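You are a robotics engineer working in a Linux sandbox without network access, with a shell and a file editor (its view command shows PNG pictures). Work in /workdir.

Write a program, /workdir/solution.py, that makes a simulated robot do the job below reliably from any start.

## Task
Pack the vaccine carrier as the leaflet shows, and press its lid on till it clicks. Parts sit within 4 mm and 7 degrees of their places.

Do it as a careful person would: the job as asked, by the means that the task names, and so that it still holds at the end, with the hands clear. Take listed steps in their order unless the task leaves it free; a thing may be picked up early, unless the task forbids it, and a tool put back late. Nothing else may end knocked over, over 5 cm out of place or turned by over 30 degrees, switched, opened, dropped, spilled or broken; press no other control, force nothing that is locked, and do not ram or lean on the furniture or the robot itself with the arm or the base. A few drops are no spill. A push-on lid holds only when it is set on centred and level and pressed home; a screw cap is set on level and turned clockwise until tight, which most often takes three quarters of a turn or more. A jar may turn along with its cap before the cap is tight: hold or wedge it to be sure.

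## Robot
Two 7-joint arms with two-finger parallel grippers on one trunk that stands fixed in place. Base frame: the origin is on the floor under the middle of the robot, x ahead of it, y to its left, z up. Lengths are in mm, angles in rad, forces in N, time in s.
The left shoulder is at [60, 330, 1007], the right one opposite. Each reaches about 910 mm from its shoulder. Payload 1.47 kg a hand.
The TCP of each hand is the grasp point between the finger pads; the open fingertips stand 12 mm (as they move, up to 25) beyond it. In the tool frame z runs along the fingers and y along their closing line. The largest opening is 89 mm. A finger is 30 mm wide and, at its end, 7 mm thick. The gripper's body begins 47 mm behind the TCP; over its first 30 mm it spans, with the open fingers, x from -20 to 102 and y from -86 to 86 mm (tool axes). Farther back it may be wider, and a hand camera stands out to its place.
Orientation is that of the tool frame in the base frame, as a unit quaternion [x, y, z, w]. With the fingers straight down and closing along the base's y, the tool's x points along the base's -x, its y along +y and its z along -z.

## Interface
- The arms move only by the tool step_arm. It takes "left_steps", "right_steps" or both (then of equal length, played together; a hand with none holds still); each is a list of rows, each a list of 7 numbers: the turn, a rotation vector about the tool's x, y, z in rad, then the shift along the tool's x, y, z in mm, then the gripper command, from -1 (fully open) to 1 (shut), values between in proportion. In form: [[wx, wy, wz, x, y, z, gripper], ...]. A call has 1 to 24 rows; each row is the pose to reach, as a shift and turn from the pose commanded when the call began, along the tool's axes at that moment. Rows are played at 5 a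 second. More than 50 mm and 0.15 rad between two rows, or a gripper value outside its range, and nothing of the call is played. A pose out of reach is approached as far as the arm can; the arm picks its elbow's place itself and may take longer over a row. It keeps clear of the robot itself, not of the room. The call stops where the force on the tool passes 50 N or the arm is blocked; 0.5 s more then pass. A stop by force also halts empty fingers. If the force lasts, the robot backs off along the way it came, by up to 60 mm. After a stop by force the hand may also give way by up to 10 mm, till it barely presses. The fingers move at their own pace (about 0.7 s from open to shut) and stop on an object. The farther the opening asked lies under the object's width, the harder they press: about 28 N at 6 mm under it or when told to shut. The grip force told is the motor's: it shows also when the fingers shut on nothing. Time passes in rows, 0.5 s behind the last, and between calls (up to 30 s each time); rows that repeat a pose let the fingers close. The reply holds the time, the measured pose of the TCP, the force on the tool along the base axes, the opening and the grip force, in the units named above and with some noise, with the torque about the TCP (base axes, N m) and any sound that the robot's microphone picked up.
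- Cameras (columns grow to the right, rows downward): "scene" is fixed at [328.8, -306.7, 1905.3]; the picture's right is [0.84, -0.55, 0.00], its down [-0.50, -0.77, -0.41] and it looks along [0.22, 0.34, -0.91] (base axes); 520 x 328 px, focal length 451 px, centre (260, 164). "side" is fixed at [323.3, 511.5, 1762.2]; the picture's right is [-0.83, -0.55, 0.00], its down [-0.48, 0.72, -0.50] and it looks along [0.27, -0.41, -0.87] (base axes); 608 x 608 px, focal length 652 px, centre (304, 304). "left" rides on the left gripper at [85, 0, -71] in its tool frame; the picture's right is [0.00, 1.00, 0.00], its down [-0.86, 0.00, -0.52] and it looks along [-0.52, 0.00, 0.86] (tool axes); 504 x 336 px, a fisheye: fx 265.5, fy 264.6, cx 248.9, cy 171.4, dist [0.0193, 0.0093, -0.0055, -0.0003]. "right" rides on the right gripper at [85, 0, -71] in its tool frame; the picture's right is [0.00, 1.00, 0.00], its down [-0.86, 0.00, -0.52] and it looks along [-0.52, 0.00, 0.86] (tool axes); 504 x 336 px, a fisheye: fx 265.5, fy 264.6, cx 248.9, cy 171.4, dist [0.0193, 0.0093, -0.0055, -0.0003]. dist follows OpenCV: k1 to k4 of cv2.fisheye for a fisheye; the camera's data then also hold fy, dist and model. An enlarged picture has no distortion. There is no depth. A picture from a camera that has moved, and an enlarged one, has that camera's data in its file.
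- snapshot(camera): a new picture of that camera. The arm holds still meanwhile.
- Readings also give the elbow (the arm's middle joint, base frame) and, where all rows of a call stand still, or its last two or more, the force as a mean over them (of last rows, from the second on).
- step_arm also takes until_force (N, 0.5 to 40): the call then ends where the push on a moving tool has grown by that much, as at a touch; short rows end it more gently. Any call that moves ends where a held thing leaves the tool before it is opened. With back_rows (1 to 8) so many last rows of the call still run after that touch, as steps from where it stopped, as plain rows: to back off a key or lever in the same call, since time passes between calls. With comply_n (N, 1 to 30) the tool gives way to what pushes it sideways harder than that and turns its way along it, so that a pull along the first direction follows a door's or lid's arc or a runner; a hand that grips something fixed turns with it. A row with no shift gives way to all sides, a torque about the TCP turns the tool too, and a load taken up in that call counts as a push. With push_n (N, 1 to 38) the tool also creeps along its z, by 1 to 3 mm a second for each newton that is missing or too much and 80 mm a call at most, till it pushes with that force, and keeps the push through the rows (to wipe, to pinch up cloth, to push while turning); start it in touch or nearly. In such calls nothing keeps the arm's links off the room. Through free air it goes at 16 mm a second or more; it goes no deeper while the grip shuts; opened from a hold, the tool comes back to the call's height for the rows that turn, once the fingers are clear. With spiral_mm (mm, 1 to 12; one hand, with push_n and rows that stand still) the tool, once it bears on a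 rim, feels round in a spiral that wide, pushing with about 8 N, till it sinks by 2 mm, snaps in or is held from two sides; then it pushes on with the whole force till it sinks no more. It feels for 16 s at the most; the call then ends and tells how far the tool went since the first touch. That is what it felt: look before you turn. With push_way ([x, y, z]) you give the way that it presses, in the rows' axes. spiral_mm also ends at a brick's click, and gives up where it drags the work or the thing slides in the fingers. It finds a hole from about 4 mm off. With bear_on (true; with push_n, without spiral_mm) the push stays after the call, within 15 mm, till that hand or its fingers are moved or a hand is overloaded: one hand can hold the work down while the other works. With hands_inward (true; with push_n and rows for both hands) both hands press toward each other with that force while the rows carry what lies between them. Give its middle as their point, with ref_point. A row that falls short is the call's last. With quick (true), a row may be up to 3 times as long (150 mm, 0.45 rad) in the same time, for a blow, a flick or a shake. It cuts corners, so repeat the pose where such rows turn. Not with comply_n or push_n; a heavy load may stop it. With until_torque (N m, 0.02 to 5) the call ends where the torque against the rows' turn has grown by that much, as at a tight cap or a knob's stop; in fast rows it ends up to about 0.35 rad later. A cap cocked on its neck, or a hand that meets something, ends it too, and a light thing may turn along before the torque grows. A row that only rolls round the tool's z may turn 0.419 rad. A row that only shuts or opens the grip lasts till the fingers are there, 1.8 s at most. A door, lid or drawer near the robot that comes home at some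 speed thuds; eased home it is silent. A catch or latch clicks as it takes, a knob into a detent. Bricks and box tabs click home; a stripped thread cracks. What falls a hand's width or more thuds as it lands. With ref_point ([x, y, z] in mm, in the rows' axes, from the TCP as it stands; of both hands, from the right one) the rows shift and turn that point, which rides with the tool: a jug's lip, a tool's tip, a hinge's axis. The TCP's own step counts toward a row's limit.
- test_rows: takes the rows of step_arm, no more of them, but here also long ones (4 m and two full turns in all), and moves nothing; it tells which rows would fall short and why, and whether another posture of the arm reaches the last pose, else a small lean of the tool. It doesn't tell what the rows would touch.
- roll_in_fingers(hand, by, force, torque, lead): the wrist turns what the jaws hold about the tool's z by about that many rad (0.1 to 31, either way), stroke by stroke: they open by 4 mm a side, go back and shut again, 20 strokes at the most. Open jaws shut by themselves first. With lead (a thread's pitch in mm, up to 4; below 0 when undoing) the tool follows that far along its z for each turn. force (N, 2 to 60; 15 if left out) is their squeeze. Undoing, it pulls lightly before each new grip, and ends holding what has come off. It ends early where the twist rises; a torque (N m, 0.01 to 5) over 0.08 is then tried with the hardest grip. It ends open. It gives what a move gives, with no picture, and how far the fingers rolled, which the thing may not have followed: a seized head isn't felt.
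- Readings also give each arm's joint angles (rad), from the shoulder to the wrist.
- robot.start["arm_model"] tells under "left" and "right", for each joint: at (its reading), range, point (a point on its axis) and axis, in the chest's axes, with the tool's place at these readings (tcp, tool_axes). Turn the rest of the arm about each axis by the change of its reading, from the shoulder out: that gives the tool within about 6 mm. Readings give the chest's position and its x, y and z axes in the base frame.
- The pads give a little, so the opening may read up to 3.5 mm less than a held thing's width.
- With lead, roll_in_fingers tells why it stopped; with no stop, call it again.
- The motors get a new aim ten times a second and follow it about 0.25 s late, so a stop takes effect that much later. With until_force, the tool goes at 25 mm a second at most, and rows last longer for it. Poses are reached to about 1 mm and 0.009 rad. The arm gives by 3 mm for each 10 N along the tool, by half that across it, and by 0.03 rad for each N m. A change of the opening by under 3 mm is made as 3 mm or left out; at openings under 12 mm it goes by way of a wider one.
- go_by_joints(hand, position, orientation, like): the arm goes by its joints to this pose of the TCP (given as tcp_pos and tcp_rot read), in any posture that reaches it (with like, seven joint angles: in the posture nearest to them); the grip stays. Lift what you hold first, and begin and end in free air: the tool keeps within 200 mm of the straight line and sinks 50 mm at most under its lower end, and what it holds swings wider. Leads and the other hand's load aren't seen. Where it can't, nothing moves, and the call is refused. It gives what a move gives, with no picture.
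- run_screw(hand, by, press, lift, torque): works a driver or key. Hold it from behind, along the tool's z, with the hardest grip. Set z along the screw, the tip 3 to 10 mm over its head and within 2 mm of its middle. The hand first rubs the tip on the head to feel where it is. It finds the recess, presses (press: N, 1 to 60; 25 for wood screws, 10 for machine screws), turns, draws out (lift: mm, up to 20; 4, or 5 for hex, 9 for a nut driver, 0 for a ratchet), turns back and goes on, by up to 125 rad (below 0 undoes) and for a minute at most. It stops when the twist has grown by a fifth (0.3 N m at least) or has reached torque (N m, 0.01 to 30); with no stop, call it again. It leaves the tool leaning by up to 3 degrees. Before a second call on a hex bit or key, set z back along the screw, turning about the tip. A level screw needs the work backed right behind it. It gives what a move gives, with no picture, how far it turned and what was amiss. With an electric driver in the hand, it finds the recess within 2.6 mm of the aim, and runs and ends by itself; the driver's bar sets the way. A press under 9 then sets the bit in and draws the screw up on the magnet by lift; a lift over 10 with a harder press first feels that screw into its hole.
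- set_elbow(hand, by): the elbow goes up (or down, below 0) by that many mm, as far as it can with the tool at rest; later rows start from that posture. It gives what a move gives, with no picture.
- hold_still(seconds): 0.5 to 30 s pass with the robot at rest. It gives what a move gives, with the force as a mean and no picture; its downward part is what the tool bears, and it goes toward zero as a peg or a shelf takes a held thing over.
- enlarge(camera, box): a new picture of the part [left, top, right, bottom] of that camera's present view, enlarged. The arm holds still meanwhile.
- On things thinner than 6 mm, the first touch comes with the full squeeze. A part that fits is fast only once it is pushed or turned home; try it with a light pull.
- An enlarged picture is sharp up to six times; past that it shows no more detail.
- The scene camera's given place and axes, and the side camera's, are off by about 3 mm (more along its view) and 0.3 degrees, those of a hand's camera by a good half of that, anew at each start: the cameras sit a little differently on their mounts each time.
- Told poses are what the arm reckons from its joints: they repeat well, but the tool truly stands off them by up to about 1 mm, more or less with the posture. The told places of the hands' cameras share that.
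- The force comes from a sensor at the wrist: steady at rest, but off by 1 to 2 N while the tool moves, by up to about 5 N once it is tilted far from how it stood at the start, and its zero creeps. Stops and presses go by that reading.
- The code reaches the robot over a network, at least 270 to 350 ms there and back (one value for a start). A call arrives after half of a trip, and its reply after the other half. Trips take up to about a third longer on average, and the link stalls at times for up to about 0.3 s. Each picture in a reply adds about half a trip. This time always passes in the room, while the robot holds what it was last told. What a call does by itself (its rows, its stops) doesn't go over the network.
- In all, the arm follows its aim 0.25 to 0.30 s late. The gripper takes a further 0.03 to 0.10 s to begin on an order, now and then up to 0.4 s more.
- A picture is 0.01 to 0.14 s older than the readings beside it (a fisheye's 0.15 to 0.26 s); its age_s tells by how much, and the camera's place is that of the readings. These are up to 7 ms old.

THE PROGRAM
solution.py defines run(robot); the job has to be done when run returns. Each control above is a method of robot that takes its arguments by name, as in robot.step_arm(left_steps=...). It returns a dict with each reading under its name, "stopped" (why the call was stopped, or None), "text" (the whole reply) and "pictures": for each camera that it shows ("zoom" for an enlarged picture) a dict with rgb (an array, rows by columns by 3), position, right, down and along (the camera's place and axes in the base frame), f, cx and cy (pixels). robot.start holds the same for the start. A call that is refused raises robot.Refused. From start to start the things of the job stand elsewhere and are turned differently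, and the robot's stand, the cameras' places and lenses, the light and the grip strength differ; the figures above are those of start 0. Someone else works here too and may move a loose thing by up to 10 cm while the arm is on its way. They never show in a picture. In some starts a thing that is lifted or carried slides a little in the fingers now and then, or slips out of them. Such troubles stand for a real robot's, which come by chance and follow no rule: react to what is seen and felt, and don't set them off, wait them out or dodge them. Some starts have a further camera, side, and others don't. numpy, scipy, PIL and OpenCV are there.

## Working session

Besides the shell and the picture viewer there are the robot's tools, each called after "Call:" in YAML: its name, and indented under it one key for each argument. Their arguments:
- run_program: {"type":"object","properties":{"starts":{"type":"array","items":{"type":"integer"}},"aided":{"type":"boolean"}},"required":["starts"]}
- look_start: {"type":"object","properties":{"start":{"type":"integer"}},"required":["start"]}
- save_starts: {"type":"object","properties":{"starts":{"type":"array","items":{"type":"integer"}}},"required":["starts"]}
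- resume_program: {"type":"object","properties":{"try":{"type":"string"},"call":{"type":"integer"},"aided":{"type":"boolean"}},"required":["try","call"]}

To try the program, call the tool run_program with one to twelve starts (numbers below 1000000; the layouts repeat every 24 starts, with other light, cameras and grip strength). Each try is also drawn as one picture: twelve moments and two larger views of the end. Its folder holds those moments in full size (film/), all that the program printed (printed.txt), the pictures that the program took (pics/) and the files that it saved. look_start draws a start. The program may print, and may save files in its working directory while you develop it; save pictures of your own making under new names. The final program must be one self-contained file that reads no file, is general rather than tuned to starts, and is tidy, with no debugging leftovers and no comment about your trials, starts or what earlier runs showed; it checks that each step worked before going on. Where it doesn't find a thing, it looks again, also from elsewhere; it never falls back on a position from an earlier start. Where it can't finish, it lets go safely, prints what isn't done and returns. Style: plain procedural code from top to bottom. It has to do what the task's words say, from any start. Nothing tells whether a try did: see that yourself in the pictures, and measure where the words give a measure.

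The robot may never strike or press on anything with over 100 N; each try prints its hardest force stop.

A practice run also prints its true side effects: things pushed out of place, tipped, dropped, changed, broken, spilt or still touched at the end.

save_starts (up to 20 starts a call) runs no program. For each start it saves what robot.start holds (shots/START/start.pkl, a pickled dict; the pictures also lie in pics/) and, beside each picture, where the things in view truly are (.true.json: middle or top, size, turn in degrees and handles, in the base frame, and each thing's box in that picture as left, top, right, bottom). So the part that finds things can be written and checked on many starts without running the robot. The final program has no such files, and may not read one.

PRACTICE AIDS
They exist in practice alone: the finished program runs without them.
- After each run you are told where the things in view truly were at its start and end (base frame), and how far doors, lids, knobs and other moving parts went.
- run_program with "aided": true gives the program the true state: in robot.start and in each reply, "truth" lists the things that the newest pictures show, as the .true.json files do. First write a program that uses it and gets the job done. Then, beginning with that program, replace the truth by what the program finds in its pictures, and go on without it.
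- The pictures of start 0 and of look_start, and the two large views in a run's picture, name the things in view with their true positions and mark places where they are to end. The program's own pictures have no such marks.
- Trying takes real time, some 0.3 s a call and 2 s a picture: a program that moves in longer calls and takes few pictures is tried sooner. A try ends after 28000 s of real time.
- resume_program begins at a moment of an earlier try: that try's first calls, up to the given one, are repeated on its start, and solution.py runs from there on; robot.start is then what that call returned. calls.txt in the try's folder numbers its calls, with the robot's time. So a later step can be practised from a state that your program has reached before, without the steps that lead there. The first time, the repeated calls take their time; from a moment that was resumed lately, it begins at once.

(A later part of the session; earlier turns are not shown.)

```bash
cd /workdir && ls && cat dev/aided.py
```

```text
dev
pics
runs
shots
solution.py
start0
import numpy as np, pickle, cv2
from scipy.spatial.transform import Rotation as Rot
S = {'grip': {'left': -1.0, 'right': -1.0}}
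SH = {'left': np.array([60., 330, 1007]), 'right': np.array([60., -330, 1007])}
rad = np.radians
def wrap(a, period=2*np.pi): return (a + period/2) % period - period/2
def rz(a): return Rot.from_euler('z', a).as_matrix()
def axes(h, lean=0.0): return rz(h) @ Rot.from_euler('y', -lean).as_matrix() @ np.diag([1., -1, -1])
def frame(p, R):
    T = np.eye(4); T[:3, :3] = R; T[:3, 3] = p; return T
def up(T, dz):
    T = T.copy(); T[2, 3] += dz; return T
def tcp(h):
    r = S['r']; return frame(r[h + '_tcp_pos'], Rot.from_quat(r[h + '_tcp_rot']).as_matrix())
def call(name, **kw):
    r = getattr(S['robot'], name)(**kw)
    if 'left_tcp_pos' in r: S['r'] = r
    watch(name, r)
    if r.get('truth'): S['truth'] = r['truth']
    extra = [k for k in r if k not in S.setdefault('keys', set())]
    S['keys'] |= set(extra)
    if 'sound' in r['text'] or 'click' in r['text'] or 'thud' in r['text']: print('SOUND', [l for l in r['text'].split('\n') if 'sound' in l or 'click' in l or 'thud' in l])
    return r
def show(tag, h):
    r = S['r']
    print(f"{tag} t={r['t']} p={r[h+'_tcp_pos']} F={r[h+'_contact_force']} M={r[h+'_moment']} w={r[h+'_width']} gf={r[h+'_grip_force']} q={np.round(r[h+'_joint angles'],1).tolist()} stop={(r['stopped'] or '')[:70]}")
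def slack(h, T):
    d = T[:3, 3] - 247 * T[:3, 2] - SH[h]
    a = d @ T[:3, 2]
    return 648.7 - np.hypot(a, np.sqrt(d @ d - a * a) - 76)
def azimuth(h, T):
    d = T[:3, 3] - 247 * T[:3, 2] - SH[h]
    return np.arctan2(d[1], d[0])
def heading(T): return np.arctan2(T[0, 1], -T[1, 1])
def within(h, T, margin=6):
    T = T.copy()
    for _ in range(40):
        s = slack(h, T)
        if s >= margin - 0.1: break
        a = azimuth(h, T); T[:2, 3] -= (margin - s) * np.array([np.cos(a), np.sin(a)])
    return T
def play(h, poses, **kw):
    for i in range(0, len(poses), 24):
        inv = np.linalg.inv(tcp(h)); rows = []
        for T in poses[i:i+24]:
            D = inv @ T
            rows.append([float(x) for x in (*Rot.from_matrix(D[:3, :3]).as_rotvec(), *D[:3, 3], S['grip'][h])])
        r = call('step_arm', **{h + '_steps': rows}, **kw)
        if r['stopped']: return r
    return r
def move(h, B, step=35, hold=0, **kw):
    A = tcp(h)
    h0, h1 = (azimuth(h, T) + wrap(heading(T) - azimuth(h, T)) for T in (A, B))
    R0, R1 = rz(-h0) @ A[:3, :3], rz(-h1) @ B[:3, :3]
    w = Rot.from_matrix(R0.T @ R1).as_rotvec()
    n = int(max(np.linalg.norm(B[:3, 3] - A[:3, 3]) / step, np.hypot(h1 - h0, np.linalg.norm(w)) / 0.12)) + 1
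    poses = [within(h, frame(A[:3, 3] + t * (B[:3, 3] - A[:3, 3]), rz(h0 + t * (h1 - h0)) @ R0 @ Rot.from_rotvec(t * w).as_matrix()), 2) for t in np.arange(1, n + 1) / n]
    return play(h, poses + poses[-1:] * hold, **kw)
def jaws(h, width):
    S['grip'][h] = float(np.clip(1 - width / 44.4, -1, 1))
    return call('step_arm', **{h + '_steps': [[0, 0, 0, 0, 0, 0, S['grip'][h]]] * 2})
def jump(h, T):
    a = azimuth(h, T); s = -1 if h == 'left' else 1
    like = [float(x) for x in (s * a, 0.5, 0, 1.5, 0, 1.0, -s * wrap(heading(T) - a))]
    return call('go_by_joints', hand=h, position=[float(x) for x in T[:3, 3]], orientation=[float(x) for x in Rot.from_matrix(T[:3, :3]).as_quat()], like=like)
shots = {}
def shot(name, cam, box=None):
    r = call('snapshot', camera=cam) if box is None else call('enlarge', camera=cam, box=box)
    p = list(r['pictures'].values())[0]
    shots[name] = dict(pic=p, tcp={k: tcp(k) for k in SH}, width={k: S['r'][k + '_width'] for k in SH}, truth=r.get('truth'))
    cv2.imwrite(name + '.png', p['rgb'][..., ::-1])
NAMES = dict(carrier='vaccine carrier', pack='ice pack', holder='vial holder', logger='temperature logger', foam='foam pad', lid='carrier lid')
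def truths(kind):
    return [t for t in S['truth'] if t['name'] == NAMES[kind]]
def poses(kind):
    return [frame([*t['centre'][:2], t['foot_top_z'][0]], rz(rad(t['yaw']))) for t in truths(kind)]
def tell(kind): print('   truth', kind, [(t['centre'], t['yaw'], t['tilt'], t['foot_top_z']) for t in truths(kind)])
GRIP = dict(pack=(82, 22, 2), holder=(43, 28.4, 8), logger=(40, 19, 24), foam=(12, 21, 4), lid=(43, 22, 2))
def plan(h, kind, src, dsts, clear, entry):
    low, width, n = GRIP[kind]; best = (np.inf,)
    for lean in rad(np.arange(0, 36, 5)):
        for k in range(n):
            R = axes(2 * np.pi * k / n, lean)
            G = frame(np.array([0, 0, low + 15 * np.sin(lean)]) - 25 * R[:, 2], R)
            for dst in dsts:
                Ts = [src @ G, up(src, clear) @ G, dst @ G, up(dst, entry + 10 - dst[2, 3]) @ G]
                s = min(slack(h, T) for T in Ts)
                roll = max(abs(wrap(heading(T) - azimuth(h, T))) for T in Ts)
                cost = lean * 4 + max(0, 15 - s) * 0.5 + roll * 0.2 + 100 * (roll > rad(150))
                if cost < best[0]: best = (cost, s, lean, G, dst)
    print('plan', kind, 'slack %.1f lean %.0f' % (best[1], np.degrees(best[2])), 'headings', np.degrees([heading(src @ best[3]), heading(best[4] @ best[3])]).round())
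    return best[3], best[4], best[1]
Z = [120, 60, 380, 320]
def transfer(h, kind, tag, src, dsts, clear, entry):
    G, dst, s = plan(h, kind, src, dsts, clear, entry)
    width = GRIP[kind][1]; T = src @ G
    S['grip'][h] = 1 - (width + 18) / 44.4
    move(h, within(h, up(T, 950 - T[2, 3])))
    move(h, within(h, up(T, 50)))
    shot(tag + '_a', h, Z)
    now = min(poses(kind), key=lambda P: np.linalg.norm(P[:3, 3] - src[:3, 3]))
    if np.linalg.norm(now[:3, 3] - src[:3, 3]) > 3:
        print('REPLAN'); move(h, within(h, up(T, 950 - T[2, 3]))); return transfer(h, kind, tag + 'r', now, dsts, clear, entry)
    move(h, within(h, up(T, 25), 2)); move(h, T, step=5, until_force=6); show(' at grasp', h)
    jaws(h, 0); show(' shut', h)
    shot(tag + '_b', h, Z)
    move(h, up(T, clear), step=10); show(' lifted', h)
    move(h, within(h, up(T, 895 - src[2, 3])), step=25)
    move(h, within(h, up(dst @ G, 895 - dst[2, 3])), step=25); show(' carried', h)
    P = min(poses(kind), key=lambda P: np.linalg.norm(P[:3, 3] - tcp(h)[:3, 3]) - P[2, 3]); G1 = np.linalg.inv(P) @ tcp(h)
    if S['r'][h + '_width'] < 5:
        print('LOST', kind); shot(tag + '_lost', 'scene'); tell(kind); jaws(h, 40); return False
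    if abs(G1[2, 3] - G[2, 3]) > 2: G[2, 3] = G1[2, 3]
    H = up(dst @ G, entry + 6 - dst[2, 3])
    move(h, H, step=10); move(h, H, hold=1); print('   err', (tcp(h)[:3, 3] - H[:3, 3]).round(1), np.degrees(Rot.from_matrix(tcp(h)[:3, :3] @ H[:3, :3].T).as_rotvec()).round(2))
    move(h, H, hold=1); print('   err', (tcp(h)[:3, 3] - H[:3, 3]).round(1), np.degrees(Rot.from_matrix(tcp(h)[:3, :3] @ H[:3, :3].T).as_rotvec()).round(2))
    shot(tag + '_c', h); shot(tag + '_cz', h, [60, 0, 440, 336]); tell(kind); print('   want', (H @ np.linalg.inv(G))[:3, 3].round(1))
    move(h, up(H, -20), step=2, until_force=5); show(' entered', h)
    if not S['r']['stopped']: move(h, up(dst @ G, -6), step=4, until_force=5); show(' down', h)
    print('   bottom', (tcp(h) @ np.linalg.inv(G))[:3, 3].round(1))
    if kind == 'lid':
        r = call('step_arm', **{h + '_steps': [[0, 0, 0, 0, 0, 0, 1]] * 12}, push_n=38, push_way=[float(x) for x in tcp(h)[:3, :3].T @ [0, 0, -1]]); show(' pressed', h); print(r['text'])
    jaws(h, width + 7); show(' open', h)
    move(h, within(h, up(tcp(h), 40)), step=10); move(h, within(h, up(tcp(h), 990 - tcp(h)[2, 3])))
    shot(tag + '_d', h, [60, 0, 440, 336]); tell(kind); return True
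def view(h, c, head):
    R = axes(head, rad(31)); return move(h, within(h, frame(np.array(c) - R @ [85, 0, -71], R)))
import builtins
def print(*a): builtins.print(*a, file=LOG, flush=True)
def watch(name, r):
    S['n'] = S.get('n', 0) + 1
    if 'left_tcp_pos' not in r: return
    cur = [(t['name'], np.array(t['centre']), t['yaw'], t['tilt']) for t in r.get('truth') or [] if 'shirt' not in t['name'] and 'yaw' in t]
    old = S.get('old', [])
    for n, c, y, ti in cur:
        near = [h for h in SH if S['grip'][h] > 0.99 and np.linalg.norm(tcp(h)[:3, 3] - c) < 130]
        same = [np.linalg.norm(c - o[1]) for o in old if o[0] == n]
        if same and min(same) > 1.5:
            if near:
                h = near[0]; T = tcp(h)
                print('      HELD', S['n'], r['t'], n, 'rel', (rz(-heading(T)) @ (c - T[:3, 3])).round(), 'yaw', round(np.degrees(wrap(rad(y) - heading(T), np.pi / 2))), 'tilt', ti, 'gf', r[h + '_grip_force'], 'w', r[h + '_width'], 'z', T[2, 3])
            elif min(same) > 4: print('      MOVED', S['n'], r['t'], n, 'by', round(min(same)), 'to', c, y, ti, 'tcps', r['left_tcp_pos'], r['right_tcp_pos'])
    S['old'] = cur + [o for o in old if o[0] not in [c[0] for c in cur]]
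    if r['stopped'] and 'as was asked' not in r['stopped']: print('      STOPPED', S['n'], r['stopped'])
    if r.get('heard'): print('      HEARD', S['n'], r['heard'])
def run(robot):
    globals()['LOG'] = open('log.txt', 'w'); S['robot'] = robot; S['r'] = robot.start; S['truth'] = robot.start['truth']
    try: job()
    finally: pickle.dump(shots, open('shots.pkl', 'wb'))
def job():
    C0 = poses('carrier')[0]; packs = sorted(poses('pack'), key=lambda T: T[0, 3])
    jump('left', frame([520, 400, 1020], axes(0, rad(15)))); jump('right', frame([520, -400, 1020], axes(0, rad(15))))
    h = 'left' if C0[1, 3] > 0 else 'right'
    view(h, [C0[0, 3], C0[1, 3], 1070], 0); shot('carrier0', h, [110, 30, 390, 310])
    C0 = poses('carrier')[0]
    R = axes(np.pi if h == 'left' else 0, 0)
    G = frame([0, -83, 108 - 24 + 25], R)
    S['grip'][h] = 1 - 40 / 44.4
    move(h, up(C0 @ G, 50)); move(h, C0 @ G, step=5, until_force=6); show('wall', h); jaws(h, 0); show('wall shut', h)
    C = frame([590, C0[1, 3], 740], rz(rad(-90)))
    move(h, C @ G, step=8, until_force=25); show('dragged', h); jaws(h, 38); move(h, up(tcp(h), 60))
    view(h, [C[0, 3], C[1, 3], 1070], 0); shot('carrier1', h, [110, 30, 390, 310]); tell('carrier')
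    if h == 'left': move('left', frame([520, 450, 1020], axes(0, rad(15))))
    for i, k in enumerate((1, 0, 2, 3)):
        h = 'right'
        view(h, [packs[2][0, 3], packs[2][1, 3], 1050], 0); shot(f'rack{i}', h, [90, 0, 410, 320]); shot('scene', 'scene')
        C = poses('carrier')[0]
        rest = sorted([T for T in poses('pack') if T[2, 3] < 750], key=lambda T: T[0, 3]); src = rest[0]
        dsts = [C @ frame(rz(k * np.pi / 2) @ [59.5, 0, 20], rz(k * np.pi / 2 + np.pi / 2 + f)) for f in (0, np.pi)]
        if len(rest) == 2:
            G, dst, s = plan(h, 'pack', rest[1], dsts, 30, 868)
            if s < 10:
                G = plan(h, 'pack', src, [src], 5, 750)[0]; T = up(src @ G, -12)
                S['grip'][h] = 1 - 40 / 44.4
                move(h, up(T, 60)); move(h, T, step=5, until_force=6); jaws(h, 0); move(h, up(T, 3))
                T2 = T.copy(); T2[:3, 3] -= 32 * src[:3, 1]
                move(h, up(T2, 3), step=4, until_force=15); show('rack dragged', h); move(h, T2, until_force=4); jaws(h, 38); move(h, up(T2, 100))
                shot('scene', 'scene'); tell('pack')
                src = sorted([T for T in poses('pack') if T[2, 3] < 750], key=lambda T: T[0, 3])[0]
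        if not transfer(h, 'pack', f'pack{i}', src, dsts, 30, 848 if i == 0 else 864): return
    move('right', frame([520, -450, 1020], axes(0, rad(15))))
    h = 'left'
    for kind, z, entry in (('holder', 20, 848), ('logger', 42, 820), ('foam', 100, 864), ('lid', 100, 864)):
        shot('scene', 'scene'); src = poses(kind)[0]
        view(h, [src[0, 3], src[1, 3], 1000], 0); shot(kind + '_v', h, [110, 30, 390, 310]); shot('scene', 'scene')
        C = poses('carrier')[0]; dst = up(C, z)
        if kind == 'logger': dst = up(poses('holder')[0], 22)
        if not transfer(h, kind, kind, poses(kind)[0], [dst @ frame([0, 0, 0], rz(a)) for a in (rad(np.arange(0, 360, 15)) if kind == 'logger' else [0])], 8, entry): return
    move('left', frame([520, 450, 1020], axes(0, rad(15))))
```

```bash
cd /workdir && cat dev/vis0.py dev/tile.py && ls runs && ls runs/006_start0 | head -80 && ls shots/0 shots/0/pics
```

```text
import numpy as np, cv2, pickle, json
def project(pic, P):
    d = np.asarray(P, float) - np.asarray(pic['position'])
    x, y, z = d @ np.asarray(pic['right']), d @ np.asarray(pic['down']), d @ np.asarray(pic['along'])
    if pic.get('model') == 'fisheye':
        r = np.hypot(x, y) + 1e-9
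        t = np.arctan2(r, z); k = pic['dist']
        s = t * (1 + k[0]*t**2 + k[1]*t**4 + k[2]*t**6 + k[3]*t**8) / r
        return np.stack([pic['cx'] + pic['f']*x*s, pic['cy'] + pic['fy']*y*s], -1)
    return np.stack([pic['cx'] + pic['f']*x/z, pic['cy'] + pic['f']*y/z], -1)
def plan(pic, c, yaw, z, half=110, s=4, grid=True):
    n = int(2*half*s)
    a = (np.arange(n)+0.5)/s - half
    V, U = np.meshgrid(-a, -a)
    cy, sy = np.cos(yaw), np.sin(yaw)
    P = np.stack([c[0]+cy*U-sy*V, c[1]+sy*U+cy*V, np.full_like(U, z)], -1)
    uv = project(pic, P).astype(np.float32) - 0.5
    im = cv2.remap(pic['rgb'], uv[...,0], uv[...,1], cv2.INTER_CUBIC)[..., ::-1].copy()
    if grid:
        for k in range(-int(half//10)*10, int(half)+1, 10):
            p = int(round((half-k)*s))
            for q in range(-int(half//10)*10, int(half)+1, 10):
                cv2.circle(im, (p, int(round((half-q)*s))), 1, (0,255,0) if k%50==0 and q%50==0 else (0,0,255), -1)
    return im
def load(run, name):
    p = json.load(open(f'{run}/pics/{name}.json')); p['rgb'] = cv2.imread(f'{run}/pics/{name}.png')[..., ::-1].copy()
    return p
def ray(pic, u, v):
    u, v = u + 0.0, v + 0.0
    if pic.get('model') == 'fisheye':
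        x, y = (u - pic['cx']) / pic['f'], (v - pic['cy']) / pic['fy']
        rd = np.hypot(x, y); t = rd; k = pic['dist']
        for _ in range(8): t = rd / (1 + k[0]*t**2 + k[1]*t**4 + k[2]*t**6 + k[3]*t**8)
        d = np.array([x/rd*np.sin(t), y/rd*np.sin(t), np.cos(t)])
    else:
        d = np.array([(u - pic['cx']) / pic['f'], (v - pic['cy']) / pic['f'], 1])
    d = d[0]*np.array(pic['right']) + d[1]*np.array(pic['down']) + d[2]*np.array(pic['along'])
    return np.array(pic['position']), d/np.linalg.norm(d)
def onz(pic, u, v, z):
    o, d = ray(pic, u, v); return o + d*(z-o[2])/d[2]
def tri(*obs):
    A = np.zeros((3,3)); b = np.zeros(3)
    for pic, u, v in obs:
        o, d = ray(pic, u, v); M = np.eye(3)-np.outer(d,d); A += M; b += M@o
    return np.linalg.solve(A, b)
import sys, cv2, numpy as np
def tile(files, out, cols=3, scale=1.0):
    ims=[cv2.imread(f) if isinstance(f,str) else f for f in files]
    ims=[cv2.resize(i,None,fx=scale,fy=scale,interpolation=cv2.INTER_CUBIC) if scale!=1 else i for i in ims]
    H=max(i.shape[0] for i in ims); W=max(i.shape[1] for i in ims)
    ims=[np.pad(i,((0,H-i.shape[0]),(0,W-i.shape[1]),(0,0))) for i in ims]
    while len(ims)%cols: ims.append(np.zeros_like(ims[0]))
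    cv2.imwrite(out,np.vstack([np.hstack(ims[r:r+cols]) for r in range(0,len(ims),cols)]))
if __name__=='__main__':
    tile(sys.argv[4:],sys.argv[1],int(sys.argv[2]),float(sys.argv[3]))
002_start0
003_start0
004_start1
005_start4
006_start0
006_start1
006_start10
006_start11
006_start2
006_start3
006_start5
006_start6
006_start7
006_start8
006_start9
007_start3
007_start7
008_start24
008_start25
008_start26
008_start27
008_start28
008_start29
008_start3
008_start7
calls.txt
carrier0.png
carrier1.png
film
film.png
foam_a.png
foam_b.png
foam_c.png
foam_cz.png
foam_d.png
foam_v.png
holder_a.png
holder_b.png
holder_c.png
holder_cz.png
holder_d.png
holder_v.png
lid_a.png
lid_b.png
lid_c.png
lid_cz.png
lid_d.png
lid_v.png
log.txt
logger_a.png
logger_b.png
logger_c.png
logger_cz.png
logger_d.png
logger_v.png
pack0_a.png
pack0_b.png
pack0_c.png
pack0_cz.png
pack0_d.png
pack1_a.png
pack1_b.png
pack1_c.png
pack1_cz.png
pack1_d.png
pack2_a.png
pack2_b.png
pack2_c.png
pack2_cz.png
pack2_d.png
pack3_a.png
pack3_b.png
pack3_c.png
pack3_cz.png
pack3_d.png
pics
printed.txt
rack0.png
rack1.png
rack2.png
rack3.png
scene.png
shots.pkl
solution.py
shots/0:
pics
start.pkl

shots/0/pics:
000_left.json
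000_left.png
000_left.true.json
000_right.json
000_right.png
000_right.true.json
000_scene.json
000_scene.png
000_scene.true.json
000_side.json
000_side.png
000_side.true.json
```

```bash
cd /workdir && python dev/tile.py pics/t.png 3 1.0 shots/{0,1,2,3,4,5,6,7,8,9,10,11}/pics/000_scene.png && cd runs/006_start1 && python ../../dev/tile.py ../../pics/t2.png 4 0.8 carrier0.png carrier1.png rack0.png rack2.png pack0_a.png pack0_b.png pack0_c.png pack0_cz.png pack2_c.png pack2_cz.png pack2_d.png holder_v.png
```

```text
(no output)
```

View /workdir/pics/t.png

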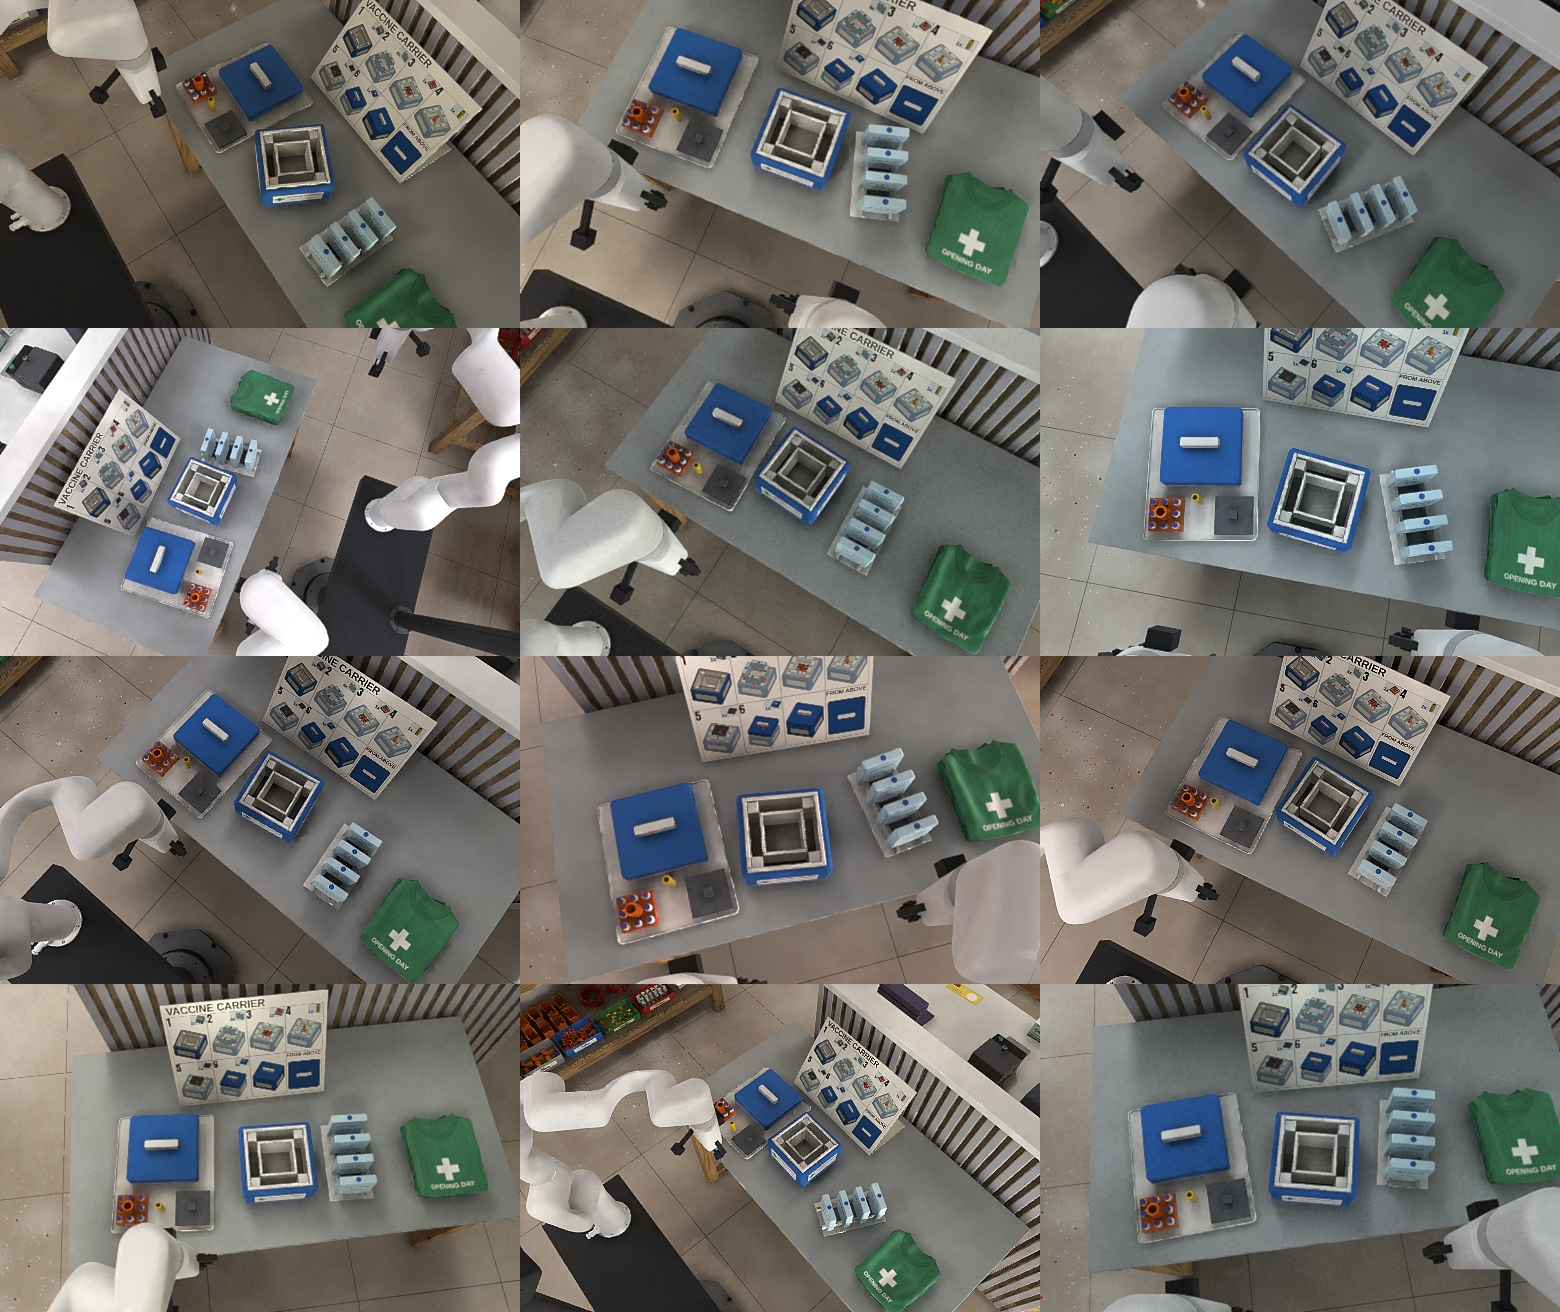

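View /workdir/pics/t2.png

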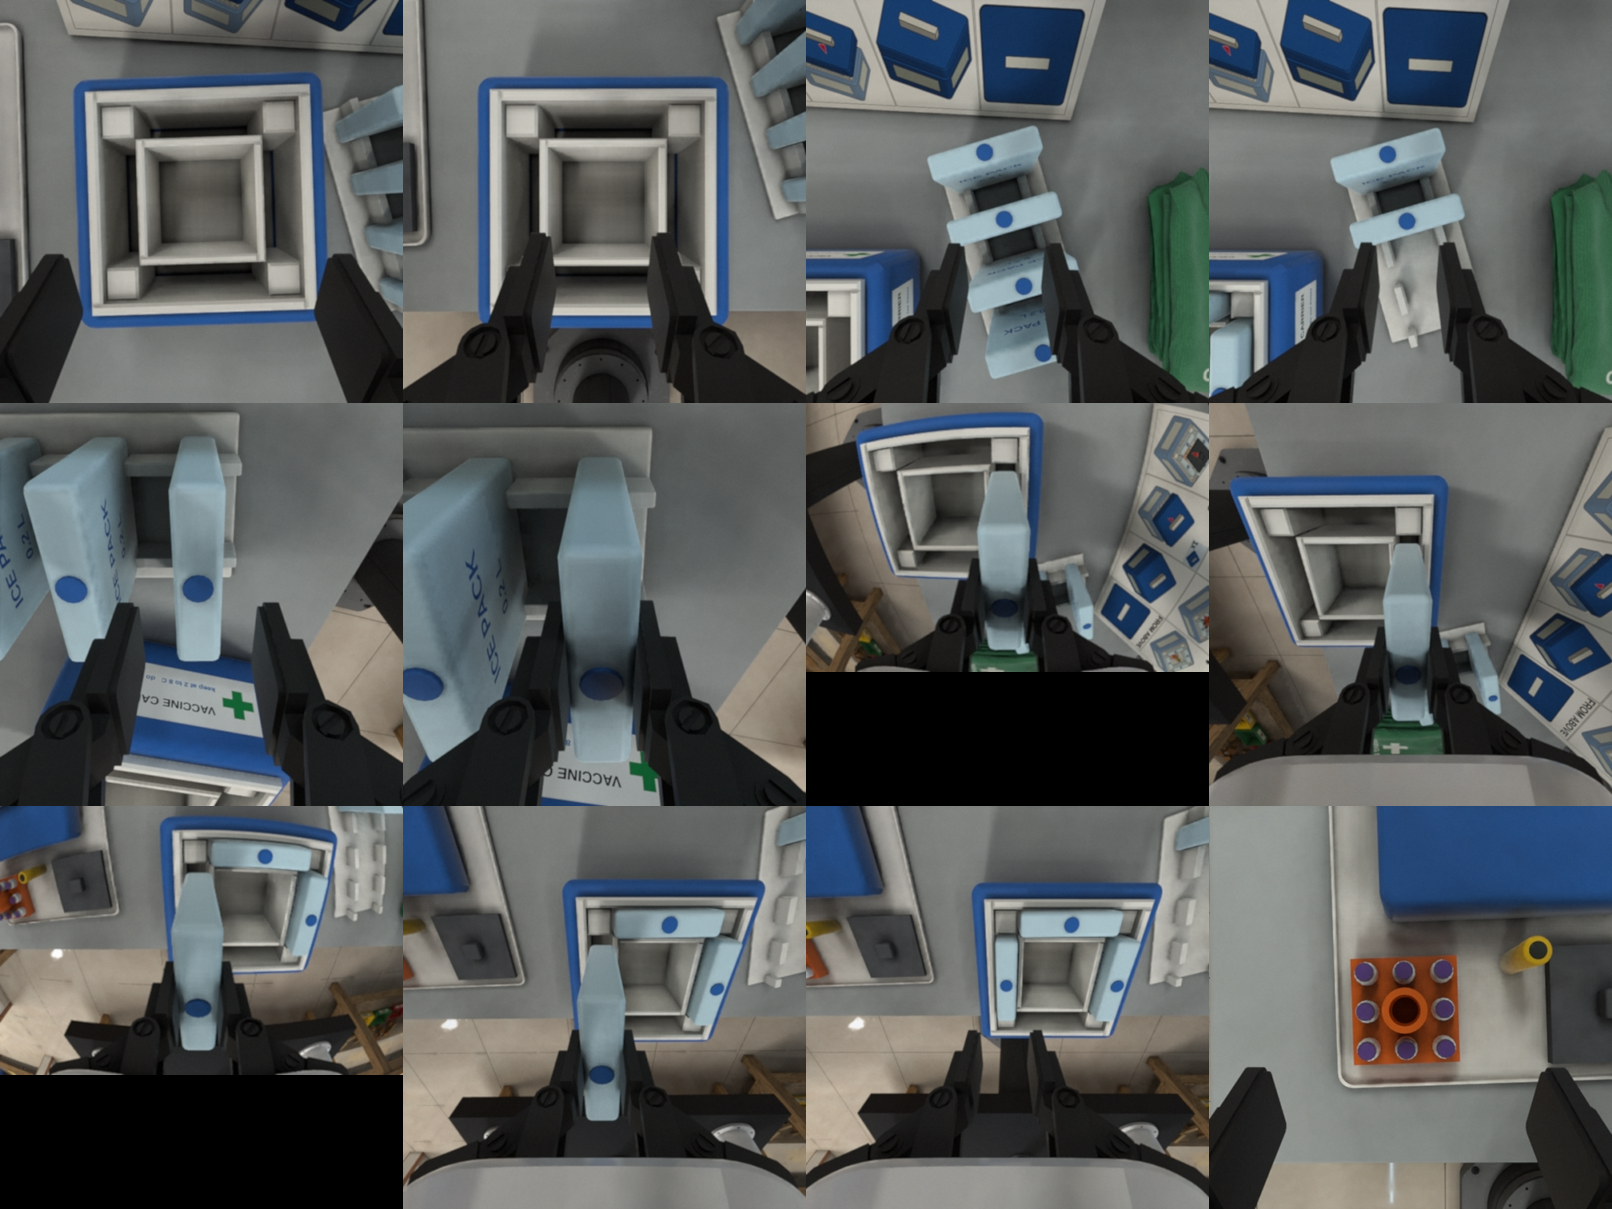

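```bash
cd /workdir/runs/006_start1 && python ../../dev/tile.py ../../pics/t2.png 4 0.8 holder_a.png holder_b.png holder_cz.png holder_d.png logger_a.png logger_b.png logger_cz.png logger_d.png foam_a.png foam_b.png foam_cz.png foam_d.png lid_v.png lid_a.png lid_cz.png lid_d.png; cat /workdir/shots/0/pics/000_scene.true.json | head -c 2500
```

```text
{"time_s": 0.0, "things": [{"name": "vaccine carrier", "centre": [674.0, 57.0, 794.0], "size": [190.0, 190.0, 108.0], "yaw": -117.0, "tilt": 0, "foot_top_z": [740.0, 848.0], "box": [255, 124, 335, 207]}, {"name": "ice pack", "centre": [594.0, -188.0, 797.0], "size": [94.0, 22.0, 104.0], "yaw": -89.0, "tilt": 0, "foot_top_z": [745.0, 849.0], "box": [307, 234, 341, 278]}, {"name": "ice pack", "centre": [650.0, -187.0, 797.0], "size": [94.0, 22.0, 104.0], "yaw": -89.0, "tilt": 0, "foot_top_z": [745.0, 849.0], "box": [325, 222, 360, 265]}, {"name": "ice pack", "centre": [706.0, -187.0, 797.0], "size": [94.0, 22.0, 104.0], "yaw": -89.0, "tilt": 0, "foot_top_z": [745.0, 849.0], "box": [341, 209, 378, 253]}, {"name": "ice pack", "centre": [762.0, -186.0, 797.0], "size": [94.0, 22.0, 104.0], "yaw": -89.0, "tilt": 0, "foot_top_z": [745.0, 849.0], "box": [358, 197, 396, 241]}, {"name": "vial holder", "centre": [596.0, 428.0, 774.0], "size": [78.0, 78.0, 60.0], "yaw": -92.0, "tilt": 0, "foot_top_z": [744.0, 804.0], "box": [182, 71, 218, 105]}, {"name": "temperature logger", "centre": [593.0, 352.0, 771.0], "size": [19.0, 19.0, 55.0], "yaw": -92.0, "tilt": 0, "foot_top_z": [744.0, 799.0], "box": [207, 97, 215, 112]}, {"name": "foam pad", "centre": [590.0, 270.0, 756.0], "size": [91.0, 91.0, 24.0], "yaw": -92.0, "tilt": 0, "foot_top_z": [744.0, 768.0], "box": [205, 110, 247, 149]}, {"name": "carrier lid", "centre": [758.0, 342.0, 776.0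], "size": [190.0, 190.0, 64.0], "yaw": -92.0, "tilt": 0, "foot_top_z": [744.0, 808.0], "box": [219, 45, 303, 121]}, {"name": "green t-shirt", "centre": [647.0, -413.0, 792.0], "corners": [[748.0, -512.0, 776.0], [749.0, -323.0, 800.0], [554.0, -324.0, 800.0], [547.0, -501.0, 787.0]], "top_z": 815.0, "own_corners": [[757.0, -388.0, 795.0], [754.0, -464.0, 789.0], [675.0, -480.0, 791.0], [678.0, -351.0, 792.0]], "lies_open": 0.28, "neck": [759.0, -411.0, 791.0], "box": [344, 268, 457, 328]}, {"name": "white kit tray", "centre": [698.0, 344.0, 744.0], "size": [270.0, 330.0, 9.0], "yaw": -92.0, "tilt": 0, "foot_top_z": [740.0, 749.0], "box": [176, 42, 313, 154]}, {"name": "folded green t-shirt", "centre": [666.0, -410.0, 771.0], "size": [189.0, 229.0, 21.0], "yaw": -89.0, "tilt": 0, "foot_top_z": [761.0, 782.0], "box": [389, 268, 450, 312]}, {"name": "folded green t-shirt", "centre": [665.0, -419.0, 750.0], "size": [189.0, 229.0, 21.0], "yaw": -91.0, "tilt": 0, "foot_top_z": [738.0, 762.0]}]}
```

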